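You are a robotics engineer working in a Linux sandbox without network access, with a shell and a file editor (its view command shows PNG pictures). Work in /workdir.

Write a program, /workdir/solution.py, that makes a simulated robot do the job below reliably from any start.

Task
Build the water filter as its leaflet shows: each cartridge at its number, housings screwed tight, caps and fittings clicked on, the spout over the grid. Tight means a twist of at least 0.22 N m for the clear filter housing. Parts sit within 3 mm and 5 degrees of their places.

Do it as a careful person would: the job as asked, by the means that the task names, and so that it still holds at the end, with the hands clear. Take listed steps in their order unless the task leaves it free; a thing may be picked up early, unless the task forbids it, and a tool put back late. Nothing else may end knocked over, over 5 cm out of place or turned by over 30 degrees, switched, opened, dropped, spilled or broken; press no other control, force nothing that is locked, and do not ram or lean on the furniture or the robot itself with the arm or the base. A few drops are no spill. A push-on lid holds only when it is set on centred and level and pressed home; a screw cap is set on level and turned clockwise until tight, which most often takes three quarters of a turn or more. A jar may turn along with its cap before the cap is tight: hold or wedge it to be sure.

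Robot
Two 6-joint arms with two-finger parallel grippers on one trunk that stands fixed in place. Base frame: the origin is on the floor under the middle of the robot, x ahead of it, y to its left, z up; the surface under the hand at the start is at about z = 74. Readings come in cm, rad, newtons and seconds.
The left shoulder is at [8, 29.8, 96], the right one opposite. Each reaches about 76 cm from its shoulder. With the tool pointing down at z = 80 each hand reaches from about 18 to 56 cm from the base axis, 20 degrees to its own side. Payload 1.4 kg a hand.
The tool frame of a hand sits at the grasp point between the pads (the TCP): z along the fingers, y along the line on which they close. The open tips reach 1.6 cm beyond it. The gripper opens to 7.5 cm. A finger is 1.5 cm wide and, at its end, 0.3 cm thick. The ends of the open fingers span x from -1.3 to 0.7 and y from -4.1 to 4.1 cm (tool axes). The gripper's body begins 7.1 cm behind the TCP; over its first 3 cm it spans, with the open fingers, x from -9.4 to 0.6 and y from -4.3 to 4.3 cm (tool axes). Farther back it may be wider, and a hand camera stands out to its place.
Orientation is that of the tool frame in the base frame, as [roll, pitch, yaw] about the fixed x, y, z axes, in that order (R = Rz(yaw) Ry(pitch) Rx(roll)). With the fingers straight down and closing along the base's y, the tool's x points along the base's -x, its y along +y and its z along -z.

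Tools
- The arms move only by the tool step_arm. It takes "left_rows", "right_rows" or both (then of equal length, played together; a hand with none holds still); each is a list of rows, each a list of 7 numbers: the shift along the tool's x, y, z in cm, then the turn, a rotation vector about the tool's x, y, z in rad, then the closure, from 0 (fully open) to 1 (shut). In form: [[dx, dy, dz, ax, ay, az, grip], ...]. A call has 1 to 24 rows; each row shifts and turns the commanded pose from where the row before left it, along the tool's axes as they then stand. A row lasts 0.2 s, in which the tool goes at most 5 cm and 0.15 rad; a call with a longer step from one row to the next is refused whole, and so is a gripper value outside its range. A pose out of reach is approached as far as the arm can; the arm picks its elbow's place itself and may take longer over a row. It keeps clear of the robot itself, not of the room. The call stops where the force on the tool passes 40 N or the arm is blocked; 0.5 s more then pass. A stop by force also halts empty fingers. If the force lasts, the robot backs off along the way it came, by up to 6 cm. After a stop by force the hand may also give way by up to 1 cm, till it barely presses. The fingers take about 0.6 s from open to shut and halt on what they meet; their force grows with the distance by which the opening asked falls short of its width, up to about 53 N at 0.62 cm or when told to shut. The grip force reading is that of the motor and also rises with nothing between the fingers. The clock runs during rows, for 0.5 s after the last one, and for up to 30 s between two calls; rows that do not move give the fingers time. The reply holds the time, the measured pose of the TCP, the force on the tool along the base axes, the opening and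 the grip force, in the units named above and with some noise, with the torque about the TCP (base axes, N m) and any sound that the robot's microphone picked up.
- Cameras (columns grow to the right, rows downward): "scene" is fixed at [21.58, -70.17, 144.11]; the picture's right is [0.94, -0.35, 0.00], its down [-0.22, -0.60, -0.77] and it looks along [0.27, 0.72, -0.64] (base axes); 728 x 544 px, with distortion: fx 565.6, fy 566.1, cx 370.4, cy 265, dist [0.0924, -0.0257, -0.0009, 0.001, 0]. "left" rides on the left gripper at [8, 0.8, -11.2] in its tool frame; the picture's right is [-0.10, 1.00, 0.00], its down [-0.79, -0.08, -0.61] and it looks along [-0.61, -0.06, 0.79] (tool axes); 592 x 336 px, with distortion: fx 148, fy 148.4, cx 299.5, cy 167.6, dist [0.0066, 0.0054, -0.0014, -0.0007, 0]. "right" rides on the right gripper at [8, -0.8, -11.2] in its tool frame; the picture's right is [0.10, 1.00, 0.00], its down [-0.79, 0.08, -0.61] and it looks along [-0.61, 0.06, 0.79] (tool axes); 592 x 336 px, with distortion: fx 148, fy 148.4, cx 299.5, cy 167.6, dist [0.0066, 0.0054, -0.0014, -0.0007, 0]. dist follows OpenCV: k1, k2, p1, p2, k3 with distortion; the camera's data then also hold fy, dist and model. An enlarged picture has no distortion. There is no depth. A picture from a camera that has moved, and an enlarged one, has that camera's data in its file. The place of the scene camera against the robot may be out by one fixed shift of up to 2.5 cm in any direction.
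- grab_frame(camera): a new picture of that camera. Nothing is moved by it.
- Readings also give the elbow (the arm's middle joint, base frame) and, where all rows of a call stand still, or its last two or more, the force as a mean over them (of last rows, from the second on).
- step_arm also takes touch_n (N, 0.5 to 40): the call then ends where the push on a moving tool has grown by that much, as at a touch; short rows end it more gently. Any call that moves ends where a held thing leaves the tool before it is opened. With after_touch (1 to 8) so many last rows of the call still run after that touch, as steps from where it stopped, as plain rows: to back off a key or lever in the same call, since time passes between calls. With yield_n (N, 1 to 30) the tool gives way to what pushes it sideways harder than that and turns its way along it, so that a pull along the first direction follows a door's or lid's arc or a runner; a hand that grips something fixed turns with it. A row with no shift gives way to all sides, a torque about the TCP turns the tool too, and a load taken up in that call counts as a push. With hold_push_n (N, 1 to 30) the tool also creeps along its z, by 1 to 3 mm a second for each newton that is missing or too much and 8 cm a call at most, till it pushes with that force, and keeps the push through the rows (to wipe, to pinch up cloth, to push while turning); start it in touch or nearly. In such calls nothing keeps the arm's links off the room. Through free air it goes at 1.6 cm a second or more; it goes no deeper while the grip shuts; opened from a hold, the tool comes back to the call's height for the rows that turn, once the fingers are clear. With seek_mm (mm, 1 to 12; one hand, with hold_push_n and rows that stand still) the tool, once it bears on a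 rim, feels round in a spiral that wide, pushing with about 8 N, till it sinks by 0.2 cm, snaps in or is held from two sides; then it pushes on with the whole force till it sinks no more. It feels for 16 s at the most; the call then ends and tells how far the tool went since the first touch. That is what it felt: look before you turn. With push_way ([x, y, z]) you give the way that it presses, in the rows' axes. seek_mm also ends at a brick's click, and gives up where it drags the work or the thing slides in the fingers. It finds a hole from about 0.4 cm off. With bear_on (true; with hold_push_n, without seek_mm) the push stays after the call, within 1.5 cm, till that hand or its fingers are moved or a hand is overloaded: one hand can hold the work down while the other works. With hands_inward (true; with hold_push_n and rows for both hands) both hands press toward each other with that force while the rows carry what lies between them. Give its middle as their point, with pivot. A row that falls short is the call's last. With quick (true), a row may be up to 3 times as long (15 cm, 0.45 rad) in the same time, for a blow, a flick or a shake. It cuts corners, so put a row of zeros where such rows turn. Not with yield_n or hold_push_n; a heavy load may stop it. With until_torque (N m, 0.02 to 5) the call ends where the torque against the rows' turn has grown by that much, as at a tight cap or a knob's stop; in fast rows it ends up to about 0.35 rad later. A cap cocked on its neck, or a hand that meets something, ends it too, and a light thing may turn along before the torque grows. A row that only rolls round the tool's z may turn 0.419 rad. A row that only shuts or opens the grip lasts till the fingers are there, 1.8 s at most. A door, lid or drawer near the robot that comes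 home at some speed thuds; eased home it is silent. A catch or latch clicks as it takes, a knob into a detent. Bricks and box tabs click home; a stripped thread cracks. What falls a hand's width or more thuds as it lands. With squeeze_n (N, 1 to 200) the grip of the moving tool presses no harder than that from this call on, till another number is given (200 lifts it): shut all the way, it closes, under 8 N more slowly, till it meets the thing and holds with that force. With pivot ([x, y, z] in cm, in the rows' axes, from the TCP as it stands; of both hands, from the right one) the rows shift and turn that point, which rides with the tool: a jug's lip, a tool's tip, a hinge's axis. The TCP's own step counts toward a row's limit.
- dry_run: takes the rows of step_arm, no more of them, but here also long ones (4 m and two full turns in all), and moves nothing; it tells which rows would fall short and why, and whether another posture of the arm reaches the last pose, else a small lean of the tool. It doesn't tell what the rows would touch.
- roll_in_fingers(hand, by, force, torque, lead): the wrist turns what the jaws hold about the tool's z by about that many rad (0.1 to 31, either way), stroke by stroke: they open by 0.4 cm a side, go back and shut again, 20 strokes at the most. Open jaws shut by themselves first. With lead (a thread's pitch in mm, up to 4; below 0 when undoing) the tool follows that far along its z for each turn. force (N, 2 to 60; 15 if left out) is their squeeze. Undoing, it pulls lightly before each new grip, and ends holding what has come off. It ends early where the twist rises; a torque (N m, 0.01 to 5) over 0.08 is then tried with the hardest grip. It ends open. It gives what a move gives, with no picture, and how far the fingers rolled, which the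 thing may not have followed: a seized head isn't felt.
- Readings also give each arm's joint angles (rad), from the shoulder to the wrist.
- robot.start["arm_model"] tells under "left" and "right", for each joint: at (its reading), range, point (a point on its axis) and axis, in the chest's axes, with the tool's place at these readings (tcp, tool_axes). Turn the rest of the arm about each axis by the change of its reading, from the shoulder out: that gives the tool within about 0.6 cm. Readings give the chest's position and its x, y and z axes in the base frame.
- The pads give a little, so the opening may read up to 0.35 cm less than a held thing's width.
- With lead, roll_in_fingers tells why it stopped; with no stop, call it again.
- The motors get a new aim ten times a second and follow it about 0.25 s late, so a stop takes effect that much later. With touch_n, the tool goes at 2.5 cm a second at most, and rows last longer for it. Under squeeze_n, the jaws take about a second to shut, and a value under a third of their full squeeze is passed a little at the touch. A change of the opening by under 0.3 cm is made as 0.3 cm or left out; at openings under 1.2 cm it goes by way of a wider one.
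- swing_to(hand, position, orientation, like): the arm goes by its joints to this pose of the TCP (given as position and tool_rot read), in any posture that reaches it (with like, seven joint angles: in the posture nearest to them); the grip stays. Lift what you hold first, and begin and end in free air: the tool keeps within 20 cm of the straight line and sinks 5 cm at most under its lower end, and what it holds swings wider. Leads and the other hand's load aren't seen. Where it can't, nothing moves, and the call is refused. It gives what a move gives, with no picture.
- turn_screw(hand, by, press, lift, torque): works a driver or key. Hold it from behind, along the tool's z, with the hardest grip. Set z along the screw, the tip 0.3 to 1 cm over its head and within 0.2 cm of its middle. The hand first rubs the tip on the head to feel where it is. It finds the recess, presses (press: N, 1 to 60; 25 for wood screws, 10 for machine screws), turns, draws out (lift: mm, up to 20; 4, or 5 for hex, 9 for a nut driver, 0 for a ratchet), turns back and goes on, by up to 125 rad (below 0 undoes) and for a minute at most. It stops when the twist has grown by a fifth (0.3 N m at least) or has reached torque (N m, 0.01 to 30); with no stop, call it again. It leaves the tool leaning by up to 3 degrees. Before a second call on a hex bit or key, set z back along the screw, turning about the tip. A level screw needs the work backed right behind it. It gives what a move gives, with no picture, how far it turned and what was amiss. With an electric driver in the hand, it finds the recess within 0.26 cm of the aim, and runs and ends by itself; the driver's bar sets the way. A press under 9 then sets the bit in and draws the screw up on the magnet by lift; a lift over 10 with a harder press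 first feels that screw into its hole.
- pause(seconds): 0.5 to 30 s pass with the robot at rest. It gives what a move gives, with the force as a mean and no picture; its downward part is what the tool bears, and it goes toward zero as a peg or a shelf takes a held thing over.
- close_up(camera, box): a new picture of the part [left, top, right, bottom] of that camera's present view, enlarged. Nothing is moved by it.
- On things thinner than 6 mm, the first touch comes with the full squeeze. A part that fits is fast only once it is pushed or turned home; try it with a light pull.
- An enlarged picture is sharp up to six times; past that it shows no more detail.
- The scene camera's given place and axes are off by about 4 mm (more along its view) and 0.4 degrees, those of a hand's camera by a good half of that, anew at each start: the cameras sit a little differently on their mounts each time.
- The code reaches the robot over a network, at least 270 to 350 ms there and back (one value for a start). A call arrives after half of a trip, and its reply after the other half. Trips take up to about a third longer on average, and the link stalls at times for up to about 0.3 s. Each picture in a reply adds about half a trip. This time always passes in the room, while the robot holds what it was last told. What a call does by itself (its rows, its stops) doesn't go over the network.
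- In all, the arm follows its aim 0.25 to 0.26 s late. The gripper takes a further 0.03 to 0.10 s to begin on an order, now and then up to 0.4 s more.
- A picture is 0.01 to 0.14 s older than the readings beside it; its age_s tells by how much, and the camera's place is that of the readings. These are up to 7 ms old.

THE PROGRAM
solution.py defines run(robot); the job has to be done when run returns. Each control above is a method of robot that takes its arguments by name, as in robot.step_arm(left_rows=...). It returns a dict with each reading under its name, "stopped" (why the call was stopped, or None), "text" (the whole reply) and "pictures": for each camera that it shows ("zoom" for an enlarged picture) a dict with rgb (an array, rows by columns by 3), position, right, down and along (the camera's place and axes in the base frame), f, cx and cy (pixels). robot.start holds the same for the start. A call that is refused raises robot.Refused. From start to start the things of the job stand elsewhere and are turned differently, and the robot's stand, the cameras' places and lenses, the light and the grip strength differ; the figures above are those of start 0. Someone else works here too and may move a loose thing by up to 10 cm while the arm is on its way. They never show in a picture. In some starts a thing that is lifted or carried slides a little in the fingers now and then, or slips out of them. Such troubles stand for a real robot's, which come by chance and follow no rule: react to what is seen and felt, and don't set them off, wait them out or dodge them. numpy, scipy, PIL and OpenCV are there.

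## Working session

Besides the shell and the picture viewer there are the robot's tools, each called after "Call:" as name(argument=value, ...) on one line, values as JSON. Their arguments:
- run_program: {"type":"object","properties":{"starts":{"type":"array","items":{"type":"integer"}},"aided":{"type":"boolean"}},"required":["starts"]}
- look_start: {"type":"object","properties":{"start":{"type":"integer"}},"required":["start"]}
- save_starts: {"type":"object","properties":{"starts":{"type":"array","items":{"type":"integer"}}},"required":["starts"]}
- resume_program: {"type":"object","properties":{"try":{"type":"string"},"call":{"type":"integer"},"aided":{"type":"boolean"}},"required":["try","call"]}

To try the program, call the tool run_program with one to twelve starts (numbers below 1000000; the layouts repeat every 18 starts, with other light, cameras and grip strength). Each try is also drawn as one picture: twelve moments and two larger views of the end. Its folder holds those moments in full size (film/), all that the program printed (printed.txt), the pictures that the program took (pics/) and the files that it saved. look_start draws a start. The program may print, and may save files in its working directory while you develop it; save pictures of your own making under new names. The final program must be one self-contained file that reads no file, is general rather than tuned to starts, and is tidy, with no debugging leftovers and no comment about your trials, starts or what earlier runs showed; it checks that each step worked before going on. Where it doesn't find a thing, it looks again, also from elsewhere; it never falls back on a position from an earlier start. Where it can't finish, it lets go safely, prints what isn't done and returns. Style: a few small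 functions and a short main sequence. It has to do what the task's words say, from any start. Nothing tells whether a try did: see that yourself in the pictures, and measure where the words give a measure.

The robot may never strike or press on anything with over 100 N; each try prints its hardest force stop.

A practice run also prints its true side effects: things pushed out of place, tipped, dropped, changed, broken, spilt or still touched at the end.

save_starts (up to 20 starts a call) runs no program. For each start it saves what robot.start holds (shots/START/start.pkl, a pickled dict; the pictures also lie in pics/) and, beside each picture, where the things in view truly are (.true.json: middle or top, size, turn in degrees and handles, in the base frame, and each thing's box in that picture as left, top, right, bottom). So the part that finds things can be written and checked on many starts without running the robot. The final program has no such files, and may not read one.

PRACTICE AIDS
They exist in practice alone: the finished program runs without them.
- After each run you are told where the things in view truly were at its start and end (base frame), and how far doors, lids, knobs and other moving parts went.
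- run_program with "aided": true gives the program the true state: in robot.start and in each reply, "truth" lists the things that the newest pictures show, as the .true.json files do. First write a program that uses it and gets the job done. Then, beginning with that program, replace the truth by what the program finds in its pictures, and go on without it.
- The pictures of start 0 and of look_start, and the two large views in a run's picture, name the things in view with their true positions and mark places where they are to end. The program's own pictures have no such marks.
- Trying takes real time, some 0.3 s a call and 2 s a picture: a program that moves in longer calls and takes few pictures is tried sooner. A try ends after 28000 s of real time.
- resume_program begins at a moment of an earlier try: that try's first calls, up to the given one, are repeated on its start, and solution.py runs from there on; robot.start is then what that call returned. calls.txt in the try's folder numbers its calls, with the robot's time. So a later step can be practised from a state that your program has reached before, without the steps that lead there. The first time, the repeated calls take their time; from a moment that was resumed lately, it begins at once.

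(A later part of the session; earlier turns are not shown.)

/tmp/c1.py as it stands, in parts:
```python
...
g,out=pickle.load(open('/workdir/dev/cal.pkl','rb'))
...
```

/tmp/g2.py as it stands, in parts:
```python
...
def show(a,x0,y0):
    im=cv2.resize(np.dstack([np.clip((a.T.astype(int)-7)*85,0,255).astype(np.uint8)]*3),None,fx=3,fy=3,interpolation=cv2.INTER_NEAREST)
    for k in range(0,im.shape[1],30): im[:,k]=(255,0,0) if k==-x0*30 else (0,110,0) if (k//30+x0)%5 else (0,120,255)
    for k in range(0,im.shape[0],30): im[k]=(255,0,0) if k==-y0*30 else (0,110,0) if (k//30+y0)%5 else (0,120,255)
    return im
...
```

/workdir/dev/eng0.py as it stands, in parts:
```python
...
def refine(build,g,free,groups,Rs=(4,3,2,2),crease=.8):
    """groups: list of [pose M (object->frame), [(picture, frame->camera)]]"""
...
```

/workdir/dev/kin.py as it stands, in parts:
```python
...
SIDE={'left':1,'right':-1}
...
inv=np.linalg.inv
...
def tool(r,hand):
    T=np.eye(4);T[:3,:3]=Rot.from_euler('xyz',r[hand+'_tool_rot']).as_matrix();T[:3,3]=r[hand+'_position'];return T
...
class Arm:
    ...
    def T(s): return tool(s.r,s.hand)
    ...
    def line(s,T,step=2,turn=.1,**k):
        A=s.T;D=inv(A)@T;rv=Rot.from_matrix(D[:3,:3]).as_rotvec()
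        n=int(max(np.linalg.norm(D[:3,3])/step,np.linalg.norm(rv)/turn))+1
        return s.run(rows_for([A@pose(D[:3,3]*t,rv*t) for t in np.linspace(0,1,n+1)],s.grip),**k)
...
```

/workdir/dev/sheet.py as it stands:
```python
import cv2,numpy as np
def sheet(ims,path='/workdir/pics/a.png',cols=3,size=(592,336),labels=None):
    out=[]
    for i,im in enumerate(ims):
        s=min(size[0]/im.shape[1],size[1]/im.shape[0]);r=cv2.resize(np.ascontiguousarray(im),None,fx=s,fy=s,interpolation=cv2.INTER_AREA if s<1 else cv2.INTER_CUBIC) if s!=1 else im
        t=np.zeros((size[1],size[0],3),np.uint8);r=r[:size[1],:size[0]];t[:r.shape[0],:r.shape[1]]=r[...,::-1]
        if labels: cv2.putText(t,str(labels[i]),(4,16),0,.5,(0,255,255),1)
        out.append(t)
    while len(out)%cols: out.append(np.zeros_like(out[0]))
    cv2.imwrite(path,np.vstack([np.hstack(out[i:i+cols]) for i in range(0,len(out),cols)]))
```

```bash
mkdir -p /workdir/src && cd /workdir/src && cat > a_geometry.py <<'E'
"""Builds the water filter of the leaflet with two arms. Lengths are in cm, poses are 4 x 4 matrices."""
from functools import cached_property

import cv2
import numpy as np
from numpy.linalg import inv, norm
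from scipy import ndimage
from scipy.optimize import least_squares
from scipy.spatial import ConvexHull
from scipy.spatial.transform import Rotation

cv2.setNumThreads(1)
RANDOM = np.random.default_rng(0)
PI = np.pi
UP = np.array([0., 0., 1.])
TABLE = 74.0


class Setback(Exception):
    """A step did not work; it may be tried again."""


# ---------------------------------------------------------------- poses

def pose(shift=(0, 0, 0), turn=(0, 0, 0)):
    """The pose, or array of poses, with this shift and rotation vector."""
    shift, turn = np.broadcast_arrays(np.asarray(shift, float), np.asarray(turn, float))
    out = np.zeros(shift.shape[:-1] + (4, 4))
    out[..., :3, :3] = Rotation.from_rotvec(turn.reshape(-1, 3).copy()).as_matrix().reshape(shift.shape + (3,))
    out[..., :3, 3] = shift
    out[..., 3, 3] = 1
    return out


def spin(axis, angle):
    return pose(turn=np.multiply.outer(angle, np.eye(3)['xyz'.index(axis)]))


def exp(twist):
    return pose(twist[..., :3], twist[..., 3:])


def log(frame):
    turn = Rotation.from_matrix(frame[..., :3, :3].reshape(-1, 3, 3)).as_rotvec()
    return np.concatenate([frame[..., :3, 3], turn.reshape(frame.shape[:-2] + (3,))], -1)


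def apply(frame, points):
    return np.asarray(points, float) @ np.swapaxes(frame[..., :3, :3], -1, -2) + frame[..., None, :3, 3]


def unit(vectors):
    return vectors / (norm(vectors, axis=-1, keepdims=True) + 1e-12)


def circle(count):
    return np.arange(count) * 2 * PI / count


def doubt(frame, shift, turn):
    """Columns: the small motions of these sizes along and about the axes of frame, as twists."""
    axes, origin = frame[:3, :3], frame[:3, 3]
    twists = np.block([[axes, np.cross(origin, axes.T).T], [np.zeros((3, 3)), axes]])
    return twists * np.r_[np.broadcast_to(shift, 3), np.broadcast_to(turn, 3)]


def climb(score, frames, spread, rounds=6, brood=60):
    """Improves each frame by ever smaller random motions; gives frames and scores, best first."""
    for level in range(rounds):
        twists = RANDOM.normal(size=(len(frames), brood, spread.shape[-1])) @ np.swapaxes(spread, -1, -2)
        twists[:, 0] = 0
        trials = frames[:, None] @ exp(twists * .7 ** level)
        scores = score(trials.reshape(-1, 4, 4)).reshape(len(frames), brood)
        frames = trials[np.arange(len(frames)), scores.argmax(1)]
    order = np.argsort(-scores.max(1))
    return frames[order], scores.max(1)[order]


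# ---------------------------------------------------------------- kinematics

LOW = np.array([-2.58, -1.536, .30, -1.536, -1.536, -2.059])
HIGH = np.array([2.58, 2.059, 3.054, 1.536, 1.536, 2.059])


def links(side, joints):
    """Frames of the six links and of the tool; side is 1 for the left arm, -1 for the right."""
    q = np.moveaxis(np.asarray(joints, float), -1, 0)
    chain = [((6, 30 * side, 96), 'z', q[0]), ((2, 0, 0), 'y', q[1]), ((0, 0, 26.4), 'y', q[2] - PI / 2),
             ((24.5, 0, 6), 'y', q[3]), ((7.4, 0, 0), 'z', -q[4]), ((0, 0, 0), 'x', q[5]),
             ((16.63, 0, -4.4), 'y', PI / 2)]
    frames = [np.eye(4)]
    for shift, axis, angle in chain:
        frames.append(frames[-1] @ pose(shift, np.multiply.outer(angle, np.eye(3)['xyz'.index(axis)])))
    return frames[1:]


def forward(side, joints):
    return links(side, joints)[-1]


def inverse(side, tool):
    """The joint angles for these tool poses; out of reach they lie beyond the joints' ranges."""
    x, y, z, place = (tool[..., :3, i] for i in range(4))
    wrist = place - 16.63 * z - 4.4 * x - (6, 30 * side, 96)
    yaw = np.arctan2(wrist[..., 1], wrist[..., 0])
    cos, sin = np.cos(yaw), np.sin(yaw)
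    across = [v[..., 1] * cos - v[..., 0] * sin for v in (x, y, z)]
    pitch = np.arctan2(-z[..., 2], z[..., 0] * cos + z[..., 1] * sin)
    out = np.hypot(wrist[..., 0], wrist[..., 1]) - 2 - 7.4 * np.cos(pitch)
    up = wrist[..., 2] + 7.4 * np.sin(pitch)
    upper, fore = 26.4, np.hypot(24.5, 6)
    bend = np.arccos(np.clip((out ** 2 + up ** 2 - upper ** 2 - fore ** 2) / (2 * upper * fore), -1, 1))
    shoulder = np.arctan2(out, up) - np.arctan2(fore * np.sin(bend), upper + fore * np.cos(bend))
    elbow = bend + np.arctan2(6, 24.5)
    return np.stack([yaw, shoulder, elbow, pitch - shoulder - elbow + PI / 2,
                     -np.arcsin(np.clip(across[2], -1, 1)), np.arctan2(across[0], across[1])], -1)


def sag(side, joints):
    """How far the joints give under the arm's weight."""
    frames = links(side, joints)
    masses = [(1, (0, 0, 13), 1.2), (2, (12, 0, 4), .9), (3, (4, 0, 0), .4), (5, (6, 0, 0), 1.)]
    give = np.zeros(6)
    for joint, axis, softness in ((1, (0, 1, 0), .0007), (2, (0, 1, 0), .0031), (3, (0, 1, 0), .0052),
                                  (4, (0, 0, -1), .017)):
        moment = sum(mass * (apply(frames[link], [at])[0] - frames[joint][:3, 3])
                     for link, at, mass in masses if link >= joint)
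        give[joint] = softness * np.cross(moment, -.098 * UP) @ frames[joint][:3, :3] @ axis
    return give
E
cat > b_shapes.py <<'E'
# ---------------------------------------------------------------- shapes

def hull(points):
    """The face planes of a convex hull, and samples of its edges: point, direction and both normals."""
    body = ConvexHull(points)
    planes, samples = body.equations, []
    for face, neighbours in enumerate(body.neighbors):
        for corner, other in enumerate(neighbours):
            if face < other and planes[face, :3] @ planes[other, :3] < 1 - 1e-6:
                a, b = points[np.delete(body.simplices[face], corner)]
                count = max(1, round(norm(b - a) / .25))
                samples += [(a + (b - a) * t, unit(b - a), planes[face, :3], planes[other, :3])
                            for t in (np.arange(count) + .5) / count]
    return np.unique(planes.round(5), axis=0), np.array(samples)


class Solid:
    """A convex piece of a shape, maybe with a convex hollow. With along, only edges that run that way show."""

    def __init__(self, colour, points, hollow=None, along=None):
        self.colour, self.points = colour, points
        self.planes, self.edges = hull(points)
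        self.hollow = np.array([[0, 0, 1, 1e3]])
        if hollow is not None:
            self.hollow, rims = hull(hollow)
            rims = rims[(rims[:, 2] * rims[:, 3]).sum(1) < .85]
            rims[:, 3] = -rims[:, 2]
            self.edges = np.vstack([self.edges, rims])
        if along is not None:
            self.edges = self.edges[abs(self.edges[:, 1] @ unit(np.asarray(along))) > .3]

    def holds(self, points, margin):
        depth = [(points @ planes[:, :3].T + planes[:, 3]).max(-1) for planes in (self.planes, self.hollow)]
        return (depth[0] < margin) & (depth[1] > -margin)


def lathe(*profile, at=(0, 0, 0), sides=36):
    """Points of the body of revolution with this profile of (radius, height)."""
    return np.array([(r * np.cos(a), r * np.sin(a), z) for r, z in profile for a in circle(sides)]) + at


def block(length, width, bottom, top, at=(0, 0, 0)):
    return np.array([(i * length / 2, j * width / 2, z) for i in (-1, 1) for j in (-1, 1) for z in (bottom, top)]) + at


def bent_tube(colour, centre, bend, radius, angles):
    """Solids of a tube that runs round the z axis of the frame centre."""
    section = apply(pose((bend, 0, 0), (PI / 2, 0, 0)), lathe((radius, 0), sides=12))
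    cuts = apply(centre @ spin('z', angles), section)
    solids = [Solid(colour, np.vstack(pair)) for pair in zip(cuts, cuts[1:])]
    for solid, a, b in zip(solids, cuts, cuts[1:]):
        solid.edges = solid.edges[abs(solid.edges[:, 1] @ unit(b.mean(0) - a.mean(0))) > .9]
    return solids


class Shape:
    """A rigid body made of solids: what it hides, its outline from a viewpoint and how far points are from it."""

    def __init__(self, *solids):
        self.solids = solids
        self.edges = np.vstack([solid.edges for solid in solids])
        self.points = np.vstack([solid.points for solid in solids])
        self.low, self.high = self.points.min(0), self.points.max(0)
        self.middle = (self.low + self.high) / 2
        self.radius = norm(self.points - self.middle, axis=1).max()
        groups = [planes for s in solids if s.colour != 'clear' for planes in (s.planes, s.hollow)]
        self.planes = np.vstack(groups).astype(np.float32)
        self.firsts = np.cumsum([0] + [len(planes) for planes in groups[:-1]])

    def hides(self, points, eye, margin):
        rays = eye - points
        reach = np.clip(((self.middle - points) * rays).sum(1) / (rays ** 2).sum(1), 0, 1)
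        hidden = norm(points + reach[:, None] * rays - self.middle, axis=1) < self.radius + max(margin, 0)
        if hidden.any():
            grown = np.repeat(np.resize([margin, -margin], len(self.firsts)), np.diff([*self.firsts, len(self.planes)]))
            slope = self.planes[:, :3] @ rays[hidden].T.astype(np.float32) + np.float32(1e-9)
            cross = ((grown - self.planes[:, 3])[:, None] - self.planes[:, :3] @ points[hidden].T).astype(np.float32)
            cross /= np.where(slope == 0, 1, slope)
            enter = np.maximum(np.maximum.reduceat(np.where(slope < 0, cross, 0), self.firsts), 0)
            leave = np.minimum(np.minimum.reduceat(np.where(slope > 0, cross, 1), self.firsts), 1)
            through_hollow = (enter[1::2] <= enter[::2]) & (leave[1::2] >= leave[::2])
            hidden[hidden] = ((enter[::2] < leave[::2]) & ~through_hollow).any(0)
        return hidden

    def outline(self, eye):
        points, ways, one, two = self.edges.transpose(1, 0, 2)
        facing = ((eye - points) * one).sum(1), ((eye - points) * two).sum(1)
        shows = np.flatnonzero((facing[0] * facing[1] < 0) | (((one * two).sum(1) < .6) & (facing[0] > 0)))
        shows = shows[~self.hides(points[shows], eye, -.03)]
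        return points[shows], ways[shows]

    @cached_property
    def grid(self):
        """Cell size, and for each cell the number of its solid (0 for none) and the distance to the shape."""
        cell = max(.12, (self.high - self.low).prod() ** (1 / 3) / 65)
        owner = np.zeros(np.rint((self.high - self.low) / cell).astype(int) + 1, np.uint8)
        for number, solid in enumerate(self.solids, 1):
            first, last = (np.rint((f(solid.points, 0) - self.low) / cell).astype(int) for f in (np.min, np.max))
            for layer in range(first[2], last[2] + 1):
                index = np.mgrid[first[0]:last[0] + 1, first[1]:last[1] + 1, layer:layer + 1].reshape(3, -1).T
                owner[tuple(index[solid.holds(self.low + index * cell, cell / 2)].T)] = number
        return cell, owner, (ndimage.distance_transform_edt(owner == 0) * cell).astype(np.float32)

    def distance(self, points):
        cell, _, distances = self.grid
        inside = np.clip(points, self.low, self.high)
        index = np.rint((inside - self.low) / cell).astype(int)
        return np.hypot(distances[index[..., 0], index[..., 1], index[..., 2]], norm(points - inside, axis=-1))

    @cached_property
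    def skin(self):
        """Points spread evenly over the shape's edges."""
        points = self.edges[:, 0]
        chosen, far = [0], norm(points - points[0], axis=1)
        while len(chosen) < 90 and far.max() > .5:
            chosen.append(far.argmax())
            far = np.minimum(far, norm(points - points[chosen[-1]], axis=1))
        return points[chosen]


class Body:
    """A shape at a pose."""

    def __init__(self, shape, frame):
        self.shape, self.frame = shape, frame

    @property
    def middle(self):
        return apply(self.frame, [self.shape.middle])[0]

    def hides(self, points, eye, margin):
        local = apply(inv(self.frame), np.vstack([eye, points]))
        return self.shape.hides(local[1:], local[0], margin)
E
cat > d_vision.py <<'E'
# ---------------------------------------------------------------- fitting shapes to pictures

class View:
    """A picture without distortion, the pose of its camera and the bodies that may be in the way."""

    def __init__(self, picture, camera, blockers=()):
        self.rgb, self.camera, self.blockers = picture['rgb'], camera, list(blockers)
        self.focal, self.centre = picture['f'], np.array([picture['cx'], picture['cy']])
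        self.size = np.array(self.rgb.shape[1::-1])

    @cached_property
    def smooth(self):
        return cv2.GaussianBlur(np.sqrt(self.rgb + np.float32(15)), (0, 0), .8)

    def pixels(self, frames, points):
        seen = apply(inv(self.camera) @ frames, points)
        return seen[..., :2] / np.maximum(seen[..., 2:], .1) * self.focal + self.centre

    def outline(self, shape, frame):
        """The edge points of the shape that the picture should show, and their normals in the picture."""
        eye = self.camera[:3, 3]
        points, ways = shape.outline(apply(inv(frame), [eye])[0])
        at = self.pixels(frame, points)
        shown = ((at > 3) & (at < self.size - 4)).all(1)
        for body in self.blockers:
            shown[shown] = ~body.hides(apply(frame, points[shown]), eye, .07)
        ways = unit(self.pixels(frame, points + .01 * ways) - at)
        return points[shown], (ways[:, ::-1] * (1, -1))[shown]

    def grain(self, blur):
        """At each pixel, how strongly edges nearby run one way, as a vector of twice their normal's angle."""
        image = cv2.GaussianBlur(self.smooth, (0, 0), 1)
        gx, gy = (cv2.Sobel(image, -1, *order, scale=1 / 8) for order in ((1, 0), (0, 1)))
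        xx, yy, xy = (gx * gx).sum(2), (gy * gy).sum(2), (gx * gy).sum(2)
        return cv2.GaussianBlur(np.dstack([xx - yy, 2 * xy]) / (xx + yy + .06)[..., None], (0, 0), blur)

    def edges_near(self, at, normals, reach):
        """For each pixel the offset along its normal to the likeliest edge within reach, and a weight."""
        steps = np.arange(-reach - 1, reach + 2)
        lines = at[:, None] + normals[:, None] * steps[:, None]
        profile = sum(sample(self.smooth, lines + (normals[:, ::-1] * (side, -side))[:, None]) for side in (-2, 0, 2))
        slope = norm(profile[:, 2:] - profile[:, :-2], axis=2) / 3
        left, mid, right = slope[:, :-2], slope[:, 1:-1], slope[:, 2:]
        peaks = mid * ((mid >= left) & (mid > right))
        best = np.arange(len(at)), (np.sqrt(peaks) * np.exp(-(steps[2:-2] / reach) ** 2)).argmax(1)
        shift = (left - right)[best] / np.minimum(2 * (left - 2 * mid + right)[best], -1e-6)
        return steps[2:-2][best[1]] + np.clip(shift, -1, 1), np.clip(peaks[best] / .4 - .5, 0, 1)


def sample(image, at):
    at = at.astype(np.float32)
    return cv2.remap(image, at[..., 0], at[..., 1], cv2.INTER_LINEAR, borderMode=cv2.BORDER_REPLICATE)


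class Fit:
    """A pose refined on a picture's edges. support: the share of the outline found; certainty: its information."""

    def __init__(self, view, shape, frame, guess, spread, reaches=(7, 5, 4, 3)):
        self.frame, self.support, self.found = frame, 0, 0
        self.certainty = prior = inv(spread @ spread.T)
        for reach in reaches:
            points, normals = view.outline(shape, self.frame)
            if len(points) < 12:
                self.support = self.found = 0
                return
            at = view.pixels(self.frame, points)
            offsets, weights = view.edges_near(at, normals, reach)
            for _ in range(4):
                misses = offsets - ((view.pixels(self.frame, points) - at) * normals).sum(1)
                slopes = self.slopes(view, points, normals)
                weighted = slopes.T * weights / (1 + (3 * misses / reach) ** 2) ** 2
                self.certainty = weighted @ slopes + prior
                pull = weighted @ misses - prior @ log(inv(guess) @ self.frame)
                self.frame = self.frame @ exp(np.linalg.solve(self.certainty, pull))
        self.found = (weights * np.exp(-(misses / 1.5) ** 2)).sum()
        self.support = self.found / len(points)

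    def slopes(self, view, points, normals):
        """How each point moves along its normal with a twist of the frame."""
        relative = inv(view.camera) @ self.frame
        seen = apply(relative, points)
        pull = np.c_[normals, -(normals * seen[:, :2]).sum(1) / seen[:, 2]] * view.focal / seen[:, 2:]
        pull = pull @ relative[:3, :3]
        return np.c_[pull, np.cross(points, pull)]


def locate(view, shape, guess, spread):
    """The best fit of the shape near the guess; spread holds the twists by which the guess may be out."""
    fits = [Fit(view, shape, guess, guess, spread)]
    points, normals = view.outline(shape, guess)
    if len(points) >= 12:
        some = RANDOM.permutation(len(points))[:150]
        points, (nx, ny) = points[some], normals[some].T
        doubled = np.c_[nx * nx - ny * ny, 2 * nx * ny]
        frames = guess @ exp(RANDOM.normal(size=(1500, spread.shape[1])) @ spread.T)
        scatter = view.pixels(frames, points).std(0).mean()
        for blur, keep, size in ((max(2.5, scatter / 7), 10, .4), (2, 6, .15)):
            grain = view.grain(blur)

            def score(trials):
                return (sample(grain, view.pixels(trials, points)) * doubled).sum((1, 2))

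            frames, _ = climb(score, frames[np.argsort(-score(frames))[:keep]], spread * size, rounds=4)
        fits += [Fit(view, shape, frame, guess, spread) for frame in frames[:3]]
    return max(fits, key=lambda fit: fit.found * fit.support)
E
cat > /workdir/dev/build.py <<'E'
import glob,sys
def build(extra=None,path='/workdir/dev/sol.py'):
    t='\n\n'.join(open(f).read().strip('\n')+'\n' for f in sorted(glob.glob('/workdir/src/?_*.py')))
    if extra: t+='\n\n'+open(extra).read()
    open(path,'w').write(t)
if __name__=='__main__':
    build()
    if len(sys.argv)>1: build(None if sys.argv[1]=='final' else sys.argv[1],'/workdir/solution.py')
E
cd /workdir/dev; python -c "
import pickle;g,out=pickle.load(open('cal.pkl','rb'));print({k:round(float(v),3) for k,v in g.items()})"; python /tmp/c1.py | grep -A1 -E "raw|mode 2|mode 3" | grep -v '^--' | head -50
```

```text
{'nr': 2.378, 'nh': 1.519, 'ni': 2.016, 'sr': 0.595, 's2': 0.4, 'sh': 2.985, 'tr': 0.58, 't2': 0.444, 'th': 1.382, 'tx1': -4.401, 'tx2': -4.399, 'tx3': -4.4, 'ty1': 10.224, 'ty2': -5.182, 'ty3': -10.386, 'br': 0.469, 'bw': 17.191, 'bl': 25.997, 'bh': 2.764, 'bx': 0.098, 'by': 0.002, 'fw': 6.2, 'fl': 9.209, 'fh': 0.378, 'fx': -4.415, 'fy': 2.997, 'ft': 0.252}
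0 left 19 raw mean [-0.451  0.812  1.361] [-1.237  0.744  0.525] sd [0.752 0.56  0.266] [0.94  1.236 0.316]
  mode 0 sd [0.25  0.231 0.176] [0.517 0.513 0.241] B [-1.349  0.775] 0.98 dq [ 0.33  0.3   1.73 -1.41 -2.06 -0.02] 
  mode 2 sd [0.234 0.16  0.179] [0.432 0.492 0.239] B [-1.15   0.679] 0.86 dq [ 0.27 -0.56  0.44 -1.02 -2.08  1.8 ] 
        mount [-0.238  0.014  0.516] [ 0.19  0.2  -1.79] flex [-0.    0.04  0.24  0.32  1.1   0.  ] [0. 0. 0. 0. 0. 0.]
  mode 3 sd [0.219 0.136 0.178] [0.498 0.511 0.245] B [-1.119  0.664] 0.91 dq [ 0.22 -0.27 -0.01 -0.87 -2.1   2.08] 
        mount [-0.24   0.017  0.526] [ 0.16  0.18 -2.16] flex [ 0.    0.04  0.32  0.27 -3.87  0.  ] [ 0.   -0.27 -0.01 -0.12  0.87  0.  ]
0 right 22 raw mean [-0.924  0.518  0.678] [-0.606 -2.297 -1.557] sd [0.377 0.807 0.157] [1.909 1.101 0.938]
  mode 0 sd [0.088 0.118 0.159] [0.297 0.234 0.129] B [-0.156 -0.114] 0.6 dq [ 0.29  0.61  0.52 -4.45 -0.29 -1.99] 
  mode 2 sd [0.069 0.087 0.146] [0.269 0.144 0.115] B [-0.012 -0.009] 0.56 dq [ 0.26 -0.08 -0.58 -4.19 -0.23 -0.59] 
        mount [-0.057  0.003  0.396] [-0.03  0.02 -1.37] flex [-0.    0.04  0.18  0.47  1.01  0.  ] [0. 0. 0. 0. 0. 0.]
  mode 3 sd [0.067 0.09  0.146] [0.237 0.143 0.113] B [-0.041 -0.03 ] 0.55 dq [ 0.26 -2.42 -0.15 -4.51 -0.21 -0.43] 
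        mount [-0.067  0.004  0.372] [-0.05  0.   -1.53] flex [-0.    0.03  0.15  0.31  0.3  -0.  ] [-0.    2.35 -0.15  0.4   0.13  0.  ]
1 left 20 raw mean [ 0.695 -0.125  0.909] [-1.689  1.718  2.109] sd [0.405 0.427 0.253] [1.339 1.215 0.709]
  mode 0 sd [0.123 0.088 0.187] [0.404 0.226 0.173] B [-0.535  0.564] -0.87 dq [-0.92  0.59  1.6  -0.05 -2.12  2.04] 
  mode 2 sd [0.088 0.064 0.172] [0.322 0.198 0.171] B [-0.433  0.456] -0.97 dq [-0.92  0.38  0.1   0.78 -2.18  1.25] 
        mount [0.086 0.001 0.414] [0.1  0.03 0.89] flex [ 0.    0.01  0.16 -0.07  1.15  0.  ] [0. 0. 0. 0. 0. 0.]
  mode 3 sd [0.088 0.063 0.172] [0.32  0.205 0.171] B [-0.435  0.458] -0.97 dq [-0.91  0.19  0.04  2.2  -2.19  1.23] 
        mount [0.087 0.001 0.41 ] [0.1  0.02 0.91] flex [ 0.    0.01  0.16 -0.04 -0.3   0.  ] [ 0.    0.19  0.04 -1.44  0.28  0.  ]
1 right 21 raw mean [ 0.606  0.356 -0.457] [ 0.61  -1.712  0.591] sd [0.352 0.505 0.375] [1.151 0.787 0.642]
  mode 0 sd [0.151 0.202 0.154] [0.342 0.406 0.212] B [1.486 0.727] -0.13 dq [ 0.78 -0.27  0.83 -2.82  0.94  1.45] 
  mode 2 sd [0.083 0.07  0.138] [0.312 0.353 0.216] B [1.183 0.612] -0.25 dq [ 0.61 -0.6   0.44 -3.27  0.96  3.91] 
        mount [ 0.135  0.026 -0.402] [-0.07 -0.17 -2.54] flex [ 0.    0.08  0.16 -0.04  1.03  0.  ] [0. 0. 0. 0. 0. 0.]
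  mode 3 sd [0.083 0.064 0.136] [0.302 0.358 0.211] B [1.179 0.61 ] -0.24 dq [ 0.62 -0.64  0.03 -3.44  0.96  3.89] 
        mount [ 0.135  0.025 -0.404] [-0.07 -0.17 -2.52] flex [-0.    0.06  0.24 -0.19  0.93 -0.  ] [-0.    0.15  0.03  0.26  0.02  0.  ]
```

```bash
cd /workdir/src && cat > c_parts.py <<'E'
NECKS = [(4.2, 8.8, 0), (4.2, 0, 0), (4.2, -8.8, 0)]
SPOUT_STUB, KNOB_STUB, ELBOW_STUB = (-4.4, 10.2, 0), (-4.4, -5.2, 0), (-4.4, -10.4, 0)
DISH_FRAME = (-4.4, 3, 0)
BASE_HEIGHT = 2.8


def base_shape():
    corner = lathe((.47, -BASE_HEIGHT), (.47, -.47), (.41, -.24), (.24, -.06), (0, 0), sides=12)
    solids = [Solid('white', np.vstack([corner + (.1 + x, y, 0) for x in (-8.13, 8.13) for y in (-12.53, 12.53)])),
              Solid('white', block(6.2, 9.2, 0, .38, DISH_FRAME), block(5.7, 8.7, 0, .38, DISH_FRAME))]
    solids[0].edges = solids[0].edges[solids[0].edges[:, 0, 2] > .3 - BASE_HEIGHT]
    for at in NECKS:
        solids += [Solid('grey', lathe((2.38, 0), (2.38, 1.52), at=at), lathe((2.02, 0), (2.02, 1.52), at=at)),
                   Solid('grey', lathe((.6, 0), (.6, 2.5), (.4, 3), at=at, sides=24))]
    for at in (SPOUT_STUB, KNOB_STUB, ELBOW_STUB):
        solids.append(Solid('grey', lathe((.58, 0), (.58, 1.08), (.44, 1.38), at=at, sides=24)))
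    return Shape(*solids)


FINGER_SECTIONS = np.array([(1.6, -.45, .25), (.4, -1.28, .49), (-1.2, -2.8, .83), (-3, -4.87, 1.56),
                            (-5.05, -8.9, 2.42), (-6.5, -9.1, 2.3)])  # height, back edge and thickness


def finger_shape(side):
    cuts = [[(x, side * y, z) for x in (back, .7) for y in (0, thick)] for z, back, thick in FINGER_SECTIONS]
    return Shape(*(Solid('dark', np.vstack(pair), along=UP) for pair in zip(cuts, cuts[1:])))


BASE = base_shape()
FINGERS = {side: finger_shape(side) for side in (-1, 1)}
PALM = Shape(Solid('dark', block(9.4, 9.6, -9.6, -5.6, (-4.2, 0, 0))))
E
cd /workdir/dev; cat > dv.py <<'E'
import sys,pickle,json,time;sys.path.insert(0,'/workdir/dev')
import build as _b;_b.build()
from sol import *
from sheet import sheet
np.set_printoptions(precision=3,suppress=True,linewidth=200)
def campose(p):
    T=np.eye(4);u,_,v=np.linalg.svd(np.array([p['right'],p['down'],p['along']]).T);T[:3,:3]=u@v;T[:3,3]=p['position'];return T
def toolof(r,hand):
    T=np.eye(4);T[:3,:3]=Rotation.from_euler('xyz',r[hand+'_tool_rot']).as_matrix();T[:3,3]=r[hand+'_position'];return T
def draw(view,items,z=1,im=None,col=(255,0,255)):
    im=cv2.resize(view.rgb,None,fx=z,fy=z,interpolation=cv2.INTER_CUBIC) if im is None else im
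    for shape,frame in items:
        P,n=view.outline(shape,frame)
        for u in (view.pixels(frame,P)+.5)*z-.5: cv2.circle(im,tuple(int(a) for a in np.round(u*16)),11,col,-1,cv2.LINE_AA,4)
    return im
def truth(s):
    out={}
    for c in('scene','left','right'):
        t=json.load(open(f'/workdir/shots/{s%18}/pics/000_{c}.true.json'));t=t if isinstance(t,list) else t.get('things',t)
        for x in t: out[tuple(x['centre'])]=x
    return list(out.values())
E
cat > /tmp/f1.py <<'E'
exec(open('/workdir/dev/dv.py').read())
ims=[];
FS=Shape(*[Solid('dark',s.points+(0,side*3.75,0),along=UP) for side in(-1,1) for s in FINGERS[side].solids[:4]])
for s in (0,1,4):
  L=pickle.load(open(f'/workdir/runs/004_start{s}/log.pkl','rb'))
  for h in('left','right'):
    out=[]
    for v in [v for v in L['views'] if v['hand']==h][::4]:
        p=v['full'];T=toolof(v['r'],h);C=inv(T)@campose(p);V=View(p,C)
        t=time.time();f=locate(V,FS,np.eye(4),doubt(C,.25,.005));out.append([*log(f.frame),f.support])
    out=np.array(out);print(s,h,out.mean(0),out.std(0),time.time()-t,p['f'])
    ims.append(draw(V,[(FS,f.frame)],2)[200:536,300:892])
sheet(ims)
E
python /tmp/f1.py
```

```text
0 left [ 0.167 -0.198 -0.658 -0.001 -0.002  0.002  0.563] [0.037 0.032 0.023 0.001 0.001 0.    0.015] 0.10446810722351074 150.3
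0 right [-0.005 -0.136 -0.486  0.001 -0.003 -0.     0.549] [0.015 0.014 0.024 0.001 0.001 0.001 0.039] 0.10419535636901855 150.3
1 left [-0.127 -0.044 -0.498 -0.001 -0.004 -0.     0.568] [0.022 0.018 0.04  0.001 0.    0.    0.025] 0.10027527809143066 150.3
1 right [-0.18  -0.206 -0.067  0.002 -0.004  0.     0.532] [0.051 0.028 0.132 0.001 0.001 0.001 0.038] 0.10340142250061035 150.3
4 left [-0.141  0.038 -0.223 -0.    -0.002 -0.001  0.589] [0.041 0.031 0.087 0.001 0.001 0.    0.021] 0.10215592384338379 150.3
4 right [ 0.118 -0.245 -0.404  0.003 -0.    -0.001  0.585] [0.026 0.031 0.033 0.    0.    0.001 0.017] 0.09939098358154297 150.3
```

View /workdir/pics/a.png

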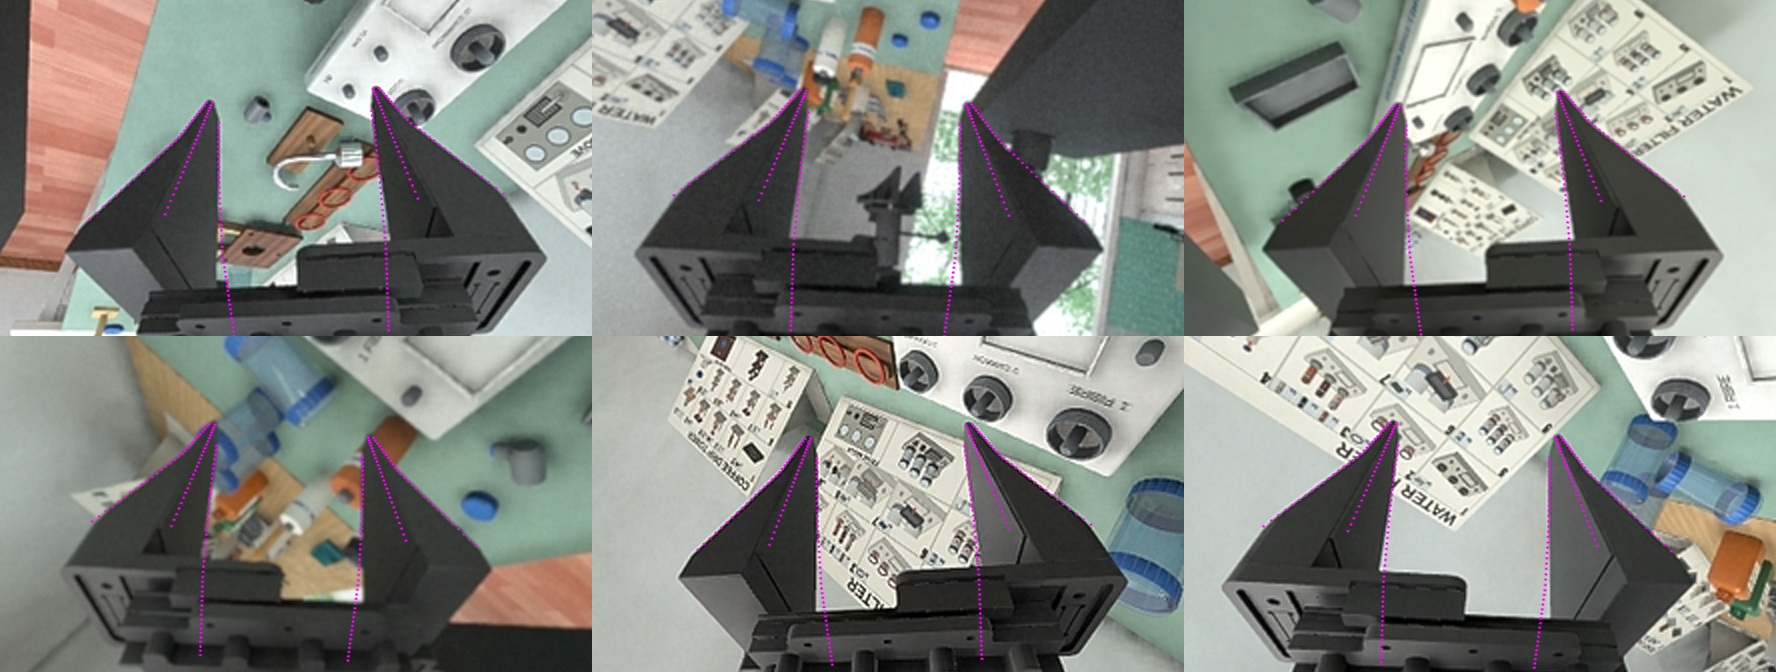

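```bash
cd /workdir/dev; cat > /tmp/g5.py <<'E'
import sys;sys.path.insert(0,'/workdir/dev')
from eng0 import *
from sheet import sheet
g=dict(a0=-.45,a1=-1.28,a2=-2.8,a3=-4.87,a4=-8.9,t0=.25,t1=.49,t2=.83,t3=1.56,t4=2.42,i0=0,i1=0,i2=0.,i3=.0,i4=.0,z0=1.6,z4=-5.05,b0=.7,b1=.7,b2=.7,b3=.7,b4=.7)
def build(g,w=7.5):
    S=[]
    z=[g['z0'],.4,-1.2,-3,g['z4']]
    for s in(-1,1):
        ring=[np.array([[x,s*(w/2+y),z[k]] for x in(g[f'a{k}'],g[f'b{k}']) for y in(g[f'i{k}'],g[f't{k}'])]) for k in range(5)]
        for k in range(4):
            S.append(Solid(np.vstack(ring[k:k+2]),use=lambda E:((abs(E[:,1,2])>.3)|(E[:,0,2]>z[0]-.01))&(E[:,0,0]>-5)&~((E[:,0,0]>.5)&(abs(E[:,0,1])<3.8)&(E[:,0,2]<1.))))
    return S
G=[];C=[];S=build(g)
for s in range(18):
    st=pickle.load(open(f'/workdir/shots/{s}/start.pkl','rb'))
    for h in SIDE:
        p=st['pictures'][h];K=np.array([[p['f'],0,p['cx']],[0,p['fy'],p['cy']],[0,0,1]]);K2=np.array([[296,0,296],[0,296,100],[0,0,1.]])
        m=cv2.initUndistortRectifyMap(K,np.array(p['dist']),None,K2,(592,300),cv2.CV_32FC1)
        z=dict(rgb=cv2.remap(p['rgb'],*m,cv2.INTER_CUBIC),f=296,cx=296,cy=100);z['img']=cv2.GaussianBlur(np.clip(z['rgb'].astype(np.float32),0,255),(0,0),.7)
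        M0=inv(campose(p))@tool(st,h)
        import sol
        FS=sol.Shape(*[sol.Solid('dark',x.pts,along=sol.UP) for x in S]);V=sol.View(z,inv(M0));f=sol.locate(V,FS,np.eye(4),sol.doubt(inv(M0),.25,.005))
        G.append([M0@f.frame,[(z,np.eye(4))]]);C.append(M0)
def show():
    D=np.array([sol.log(inv(c)@x[0]) for c,x in zip(C,G)]);print('mean',D.mean(0),'sd',D.std(0));print(D[::2].mean(0),D[1::2].mean(0))
show()
g=refine(build,g,['t0','t1','t2','t3','t4','a0','a1','a2','a3','z0'],G,(4,3,3,3),crease=.5);show()
S=build(g)
sheet([draw(G[i][1][0][0],G[i][0],S,z=2)[60:500,200:1000] for i in(0,1,8,9)],cols=2,size=(800,440))
E
time python /tmp/g5.py
```

```text
mean [-0.072 -0.037 -0.148  0.001 -0.003 -0.   ] sd [0.19  0.133 0.22  0.002 0.002 0.001]
[-0.034 -0.049 -0.175  0.001 -0.002  0.   ] [-0.11  -0.025 -0.122  0.001 -0.003 -0.   ]
rms 0.31 {'a0': -0.319, 'a1': -1.845, 'a2': -2.988, 'a3': -5.612, 'a4': -8.9, 't0': 0.283, 't1': 0.435, 't2': 0.6, 't3': 1.164, 't4': 1.797, 'i0': 0.0, 'i1': 0.0, 'i2': 0.0, 'i3': 0.0, 'i4': 0.0, 'z0': 1.839, 'z4': -5.05, 'b0': 0.7, 'b1': 0.7, 'b2': 0.7, 'b3': 0.7, 'b4': 0.7}
mean [ 0.035 -0.034 -0.304  0.003 -0.09   0.002] sd [0.196 0.127 0.238 0.007 0.004 0.005]
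[ 0.081 -0.04  -0.355  0.009 -0.089  0.001] [-0.011 -0.029 -0.254 -0.003 -0.091  0.003]
real	0m5.949s
user	0m5.701s
sys	0m0.414s
```

View /workdir/pics/a.png

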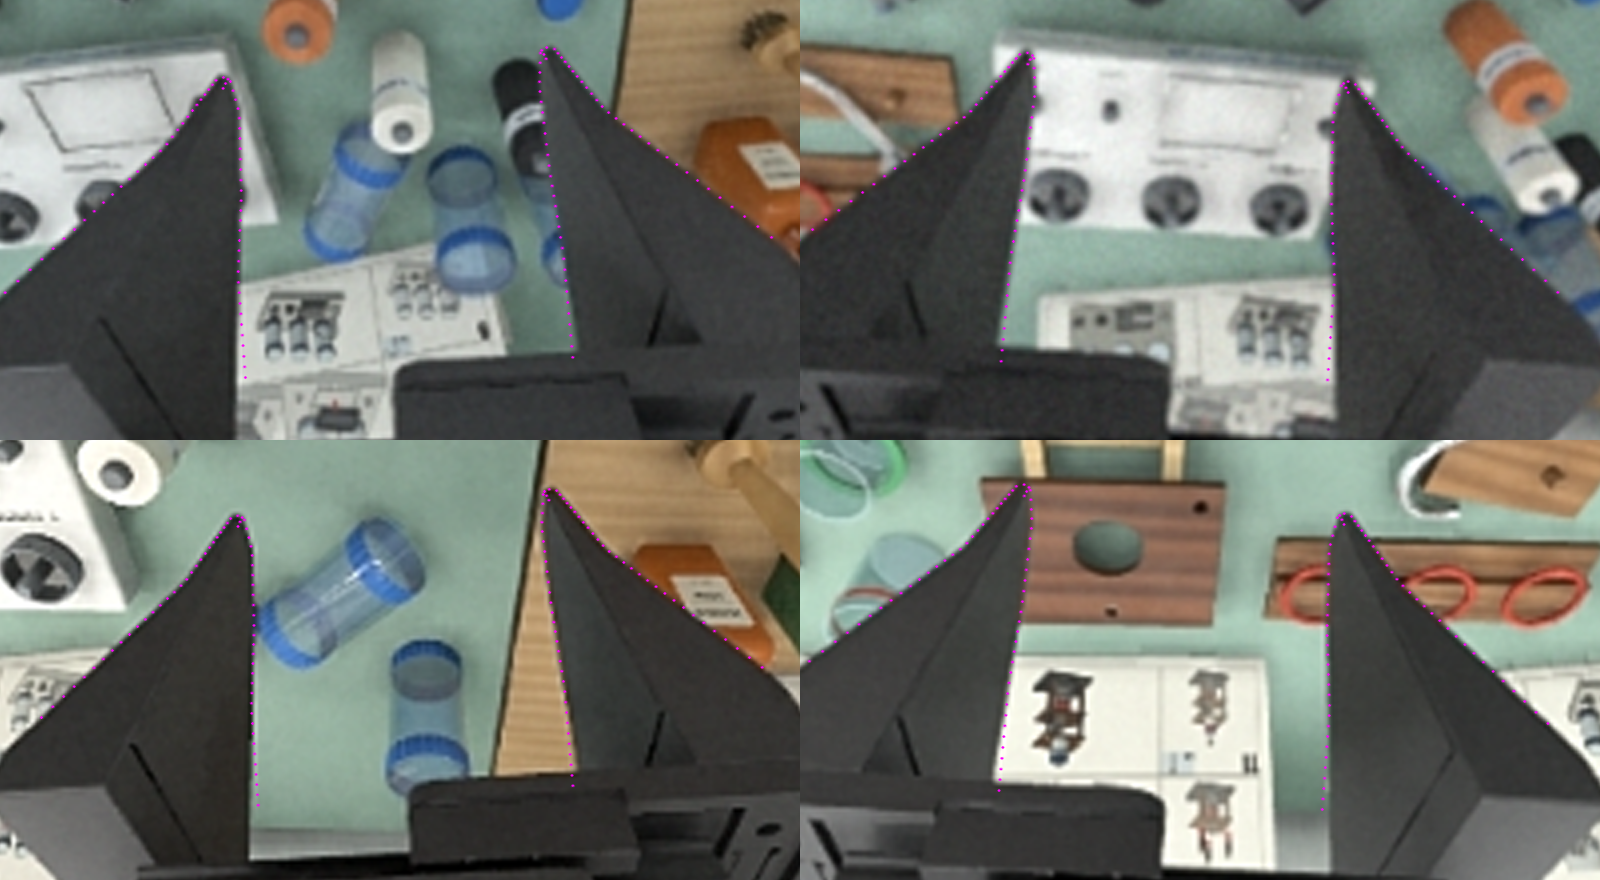

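```bash
cd /workdir/src && python - <<'E'
s=open('c_parts.py').read()
a=s.index('FINGER_SECTIONS')
s=s[:a]+'''FINGER_SECTIONS = np.array([(1.45, -.52, .25), (.25, -1.35, .49), (-1.35, -2.87, .83), (-3.15, -4.94, 1.56),
                            (-5.2, -8.97, 2.42), (-6.6, -9.1, 2.3)])  # height, back edge and thickness


def finger_solids(side, opening=0.):
    cuts = [[(x, side * (opening / 2 + y), z) for x in (back, .63) for y in (0, thick)]
            for z, back, thick in FINGER_SECTIONS]
    return [Solid('dark', np.vstack(pair), along=UP) for pair in zip(cuts, cuts[1:])]


BASE = base_shape()
FINGERS = {side: Shape(*finger_solids(side)) for side in (-1, 1)}
OPEN_JAWS = Shape(*finger_solids(-1, 7.5)[:4], *finger_solids(1, 7.5)[:4])
PALM = Shape(Solid('dark', block(9.6, 9.6, -9.6, -5.6, (-4.1, 0, 0))))
'''
open('c_parts.py','w').write(s)
E
cd /workdir/dev; cat > /tmp/f2.py <<'E'
exec(open('/workdir/dev/dv.py').read())
SIDE={'left':1,'right':-1}
import kin
g,old=pickle.load(open('/workdir/dev/cal.pkl','rb'))
def solve(sights,mounts,B0):
    def model(x,h,q):
        k=3+12*(h=='right');return forward(SIDE[h],q+x[k:k+6])@mounts[h]@exp(x[k+6:k+12])
    def base(x): return pose((x[0],x[1],0))@B0@spin('z',x[2])
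    def res(x):
        out=[]
        for h in SIDE:
            q,M,W=(np.array(a) for a in zip(*[s[1:] for s in sights if s[0]==h]))
            out.append((W@log(inv(base(x))@model(x,h,q)@M)[...,None]).ravel())
        return np.r_[np.concatenate(out),x/np.r_[9,9,1,np.tile([.02,.02,.02,.05,.04,.04,.05,.05,.1,.004,.004,.004],2)]]
    o=least_squares(res,np.zeros(27),loss='soft_l1',f_scale=2)
    return o,model,base(o.x)
CAL={}
for s in(0,1):
    L=pickle.load(open(f'/workdir/runs/004_start{s}/log.pkl','rb'));B=old[s][0];mounts={};sights=[]
    for h in SIDE:
        vs=[v for v in L['views'] if v['hand']==h];fs=[]
        for v in vs[::4]:
            C=inv(toolof(v['r'],h))@campose(v['full']);fs.append(log(locate(View(v['full'],C,[Body(PALM,np.eye(4))]),OPEN_JAWS,np.eye(4),doubt(C,.25,.005)).frame))
        mounts[h]=inv(exp(np.median(fs,0)))@C
        for v in vs:
            q=inverse(SIDE[h],toolof(v['r'],h));q=q+sag(SIDE[h],q);T=forward(SIDE[h],q);C=T@mounts[h]
            V=View(v['zoom'],C,[Body(FINGERS[k],T@pose((0,k*3.75,0))) for k in(-1,1)]+[Body(PALM,T)])
            t=time.time();f=locate(V,BASE,B,doubt(inv(B)@T@pose((-4,0,-20)),.8,.04));t=time.time()-t
            N=doubt(inv(B)@T@pose((-4,0,-12)),.08,.004);W=inv(np.linalg.cholesky(9*inv(f.certainty)+N@N.T))
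            if f.support>.45:sights.append((h,q,inv(C)@f.frame,W))
            print('%.2f'%f.support,end=' ')
        print(t)
    for sub in(sights[::5],sights[1::4],sights):
        o,model,Bf=solve(sub,mounts,B)
        E=np.array([log(inv(model(o.x,h,q)@inv(mounts[h]))@Bf@inv(M)@inv(mounts[h])) for h,q,M,W in sights])
        print(len(sub),Bf[:2,3],np.degrees(log(Bf)[5]).round(2),'rms',np.sqrt((E**2).mean(0))*[1,1,1,57,57,57],'\n  ',np.degrees(o.x[3:9]).round(1),o.x[9:15],np.degrees(o.x[15:21]).round(1),o.x[21:])
    CAL[s]=dict(base=Bf,**{h:(o.x[3+12*(h=='right'):][:6],mounts[h]@exp(o.x[9+12*(h=='right'):][:6])) for h in SIDE},sights=sights,mounts=mounts)
pickle.dump(CAL,open('/workdir/dev/cal2.pkl','wb'))
E
time python /tmp/f2.py
```

```text
0.78 0.78 0.76 0.78 0.79 0.75 0.78 0.76 0.75 0.76 0.72 0.79 0.75 0.73 0.75 0.80 0.73 0.78 0.74 0.72 0.79 0.68 0.38414788246154785
0.71 0.73 0.74 0.77 0.70 0.75 0.74 0.72 0.73 0.75 0.75 0.76 0.77 0.74 0.73 0.76 0.70 0.75 0.72 0.78 0.71 0.74 0.4810452461242676
9 [48.906  2.831] 1.75 rms [0.101 0.112 0.121 0.234 0.206 0.194] 
   [ 0.7 -0.   0.1 -1.  -2.3 -0.1] [-0.001 -0.041  0.029  0.001 -0.002 -0.001] [ 1.5 -0.  -0.6 -4.  -0.4 -1.9] [ 0.    -0.03   0.004 -0.002  0.    -0.   ]
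11 [48.823  2.95 ] 1.74 rms [0.086 0.109 0.113 0.219 0.222 0.197] 
   [ 0.8 -0.5  0.5 -0.9 -2.3 -0.1] [ 0.007 -0.045  0.06   0.004 -0.003 -0.003] [ 1.8 -0.1 -0.4 -4.2 -0.2 -1.7] [ 0.004 -0.008  0.04  -0.     0.    -0.001]
44 [48.963  2.965] 1.7 rms [0.077 0.086 0.097 0.186 0.211 0.18 ] 
   [ 1.  -0.4  0.3 -0.8 -2.   0.1] [-0.005 -0.087  0.159  0.001 -0.003 -0.002] [ 1.6 -0.1 -0.6 -4.2 -0.3 -1.7] [ 0.019 -0.057  0.11   0.001 -0.001 -0.003]
0.72 0.71 0.69 0.77 0.66 0.74 0.78 0.64 0.76 0.76 0.74 0.74 0.62 0.73 0.73 0.78 0.74 0.70 0.76 0.74 0.66 0.79 0.3058300018310547
0.73 0.75 0.71 0.71 0.73 0.74 0.69 0.75 0.71 0.70 0.75 0.76 0.75 0.75 0.74 0.73 0.69 0.72 0.70 0.71 0.70 0.69 0.358752965927124
9 [43.551 -7.191] 1.27 rms [0.159 0.097 0.171 0.368 0.373 0.258] 
   [ 0.8  0.2  0.2  0.3 -2.   2.1] [-0.06  -0.003  0.07   0.001 -0.003  0.004] [ 2.  -0.6  0.2 -3.   1.2  1.8] [ 0.011 -0.01  -0.136 -0.006 -0.002 -0.002]
11 [43.7   -6.968] 1.58 rms [0.14  0.12  0.172 0.351 0.384 0.244] 
   [ 0.9  0.2  0.   0.6 -2.3  2. ] [-0.022 -0.001  0.042  0.    -0.003  0.   ] [ 2.1 -0.1 -0.  -3.3  1.   1.5] [ 0.028 -0.017 -0.053 -0.007 -0.002 -0.004]
44 [43.711 -7.   ] 1.63 rms [0.118 0.111 0.151 0.348 0.391 0.232] 
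   [ 1.   0.1  0.1  0.5 -2.1  2. ] [-0.045 -0.035  0.11   0.    -0.002  0.003] [ 2.1 -0.  -0.2 -3.2  1.   1.5] [ 0.007  0.004 -0.117 -0.006 -0.003 -0.003]
real	0m37.902s
user	1m7.540s
sys	0m3.143s
```

```bash
cd /workdir/dev; sed -i '1i import os;os.environ["OMP_NUM_THREADS"]=os.environ["OPENBLAS_NUM_THREADS"]="1"' dv.py; cat > /tmp/f3.py <<'E'
exec(open('/workdir/dev/dv.py').read())
SIDE={'left':1,'right':-1}
CAL=pickle.load(open('/workdir/dev/cal2.pkl','rb'))
def torque(s,q):
    F=links(s,q);com=[(F[1]@[0,0,13,1],1.2,1),(F[2]@[12,0,4,1],.9,2),(F[3]@[4,0,0,1],.4,3),(F[5]@[6,0,-.3,1],1.0,5)]
    ax=[F[0][:3,2],F[1][:3,1],F[2][:3,1],F[3][:3,1],-F[4][:3,2],F[5][:3,0]]
    return np.array([sum(np.cross(c[:3]-F[j][:3,3],[0,0,-9.8*w])@ax[j] for c,w,k in com if k>=j)/100 for j in range(6)])
im=np.full((4*200,6*300,3),255,np.uint8);row=0
for s in(0,1):
  for h in SIDE:
    c=CAL[s];S=[x for x in c['sights'] if x[0]==h];Q=np.array([x[1] for x in S])
    D=np.array([inverse(SIDE[h],c['base']@inv(M)@inv(c[h][1]))-q-c[h][0] for _,q,M,W in S]);TQ=np.array([torque(SIDE[h],q) for q in Q]);mv=np.sign(np.diff(Q,axis=0,prepend=Q[:1]))
    print(s,h,'sd',np.degrees(D.std(0)),'\n  corr move',np.array([np.corrcoef(D[:,j],mv[:,j])[0,1] for j in range(6)]),'corr q',np.array([np.corrcoef(D[:,j],Q[:,j])[0,1] for j in range(6)]))
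    for j in range(6):
        x=Q[:,j];x=(x-x.min())/np.ptp(x)
        cv2.line(im,(j*300,row*200+100),(j*300+280,row*200+100),(200,200,200));cv2.putText(im,'%.1f..%.1f'%(Q[:,j].min(),Q[:,j].max()),(j*300,row*200+15),0,.4,0)
        for a,b,m in zip(x,D[:,j],mv[:,j]): cv2.circle(im,(int(j*300+10+a*260),int(row*200+100-np.degrees(b)*100)),3,(255,0,0) if m>0 else (0,0,255),-1)
    row+=1
cv2.imwrite('/workdir/pics/a.png',im)
E
python /tmp/f3.py 2>/dev/null
```

```text
0 left sd [0.15  0.376 0.592 0.523 0.282 0.168] 
  corr move [-0.061 -0.318 -0.216 -0.121 -0.078 -0.448] corr q [ 0.389 -0.087 -0.167  0.031  0.234 -0.203]
0 right sd [0.187 0.3   0.381 0.351 0.153 0.221] 
  corr move [-0.414 -0.047  0.043 -0.034 -0.454 -0.516] corr q [-0.374  0.132 -0.03   0.077 -0.011 -0.282]
1 left sd [0.202 0.528 1.128 0.952 0.304 0.227] 
  corr move [-0.347  0.13   0.261  0.367 -0.289 -0.108] corr q [ 0.075  0.26   0.46   0.47   0.213 -0.103]
1 right sd [0.231 0.603 1.121 1.023 0.483 0.256] 
  corr move [ 0.155  0.334  0.31   0.12   0.201 -0.471] corr q [ 0.338  0.405  0.435  0.149  0.193 -0.335]
```

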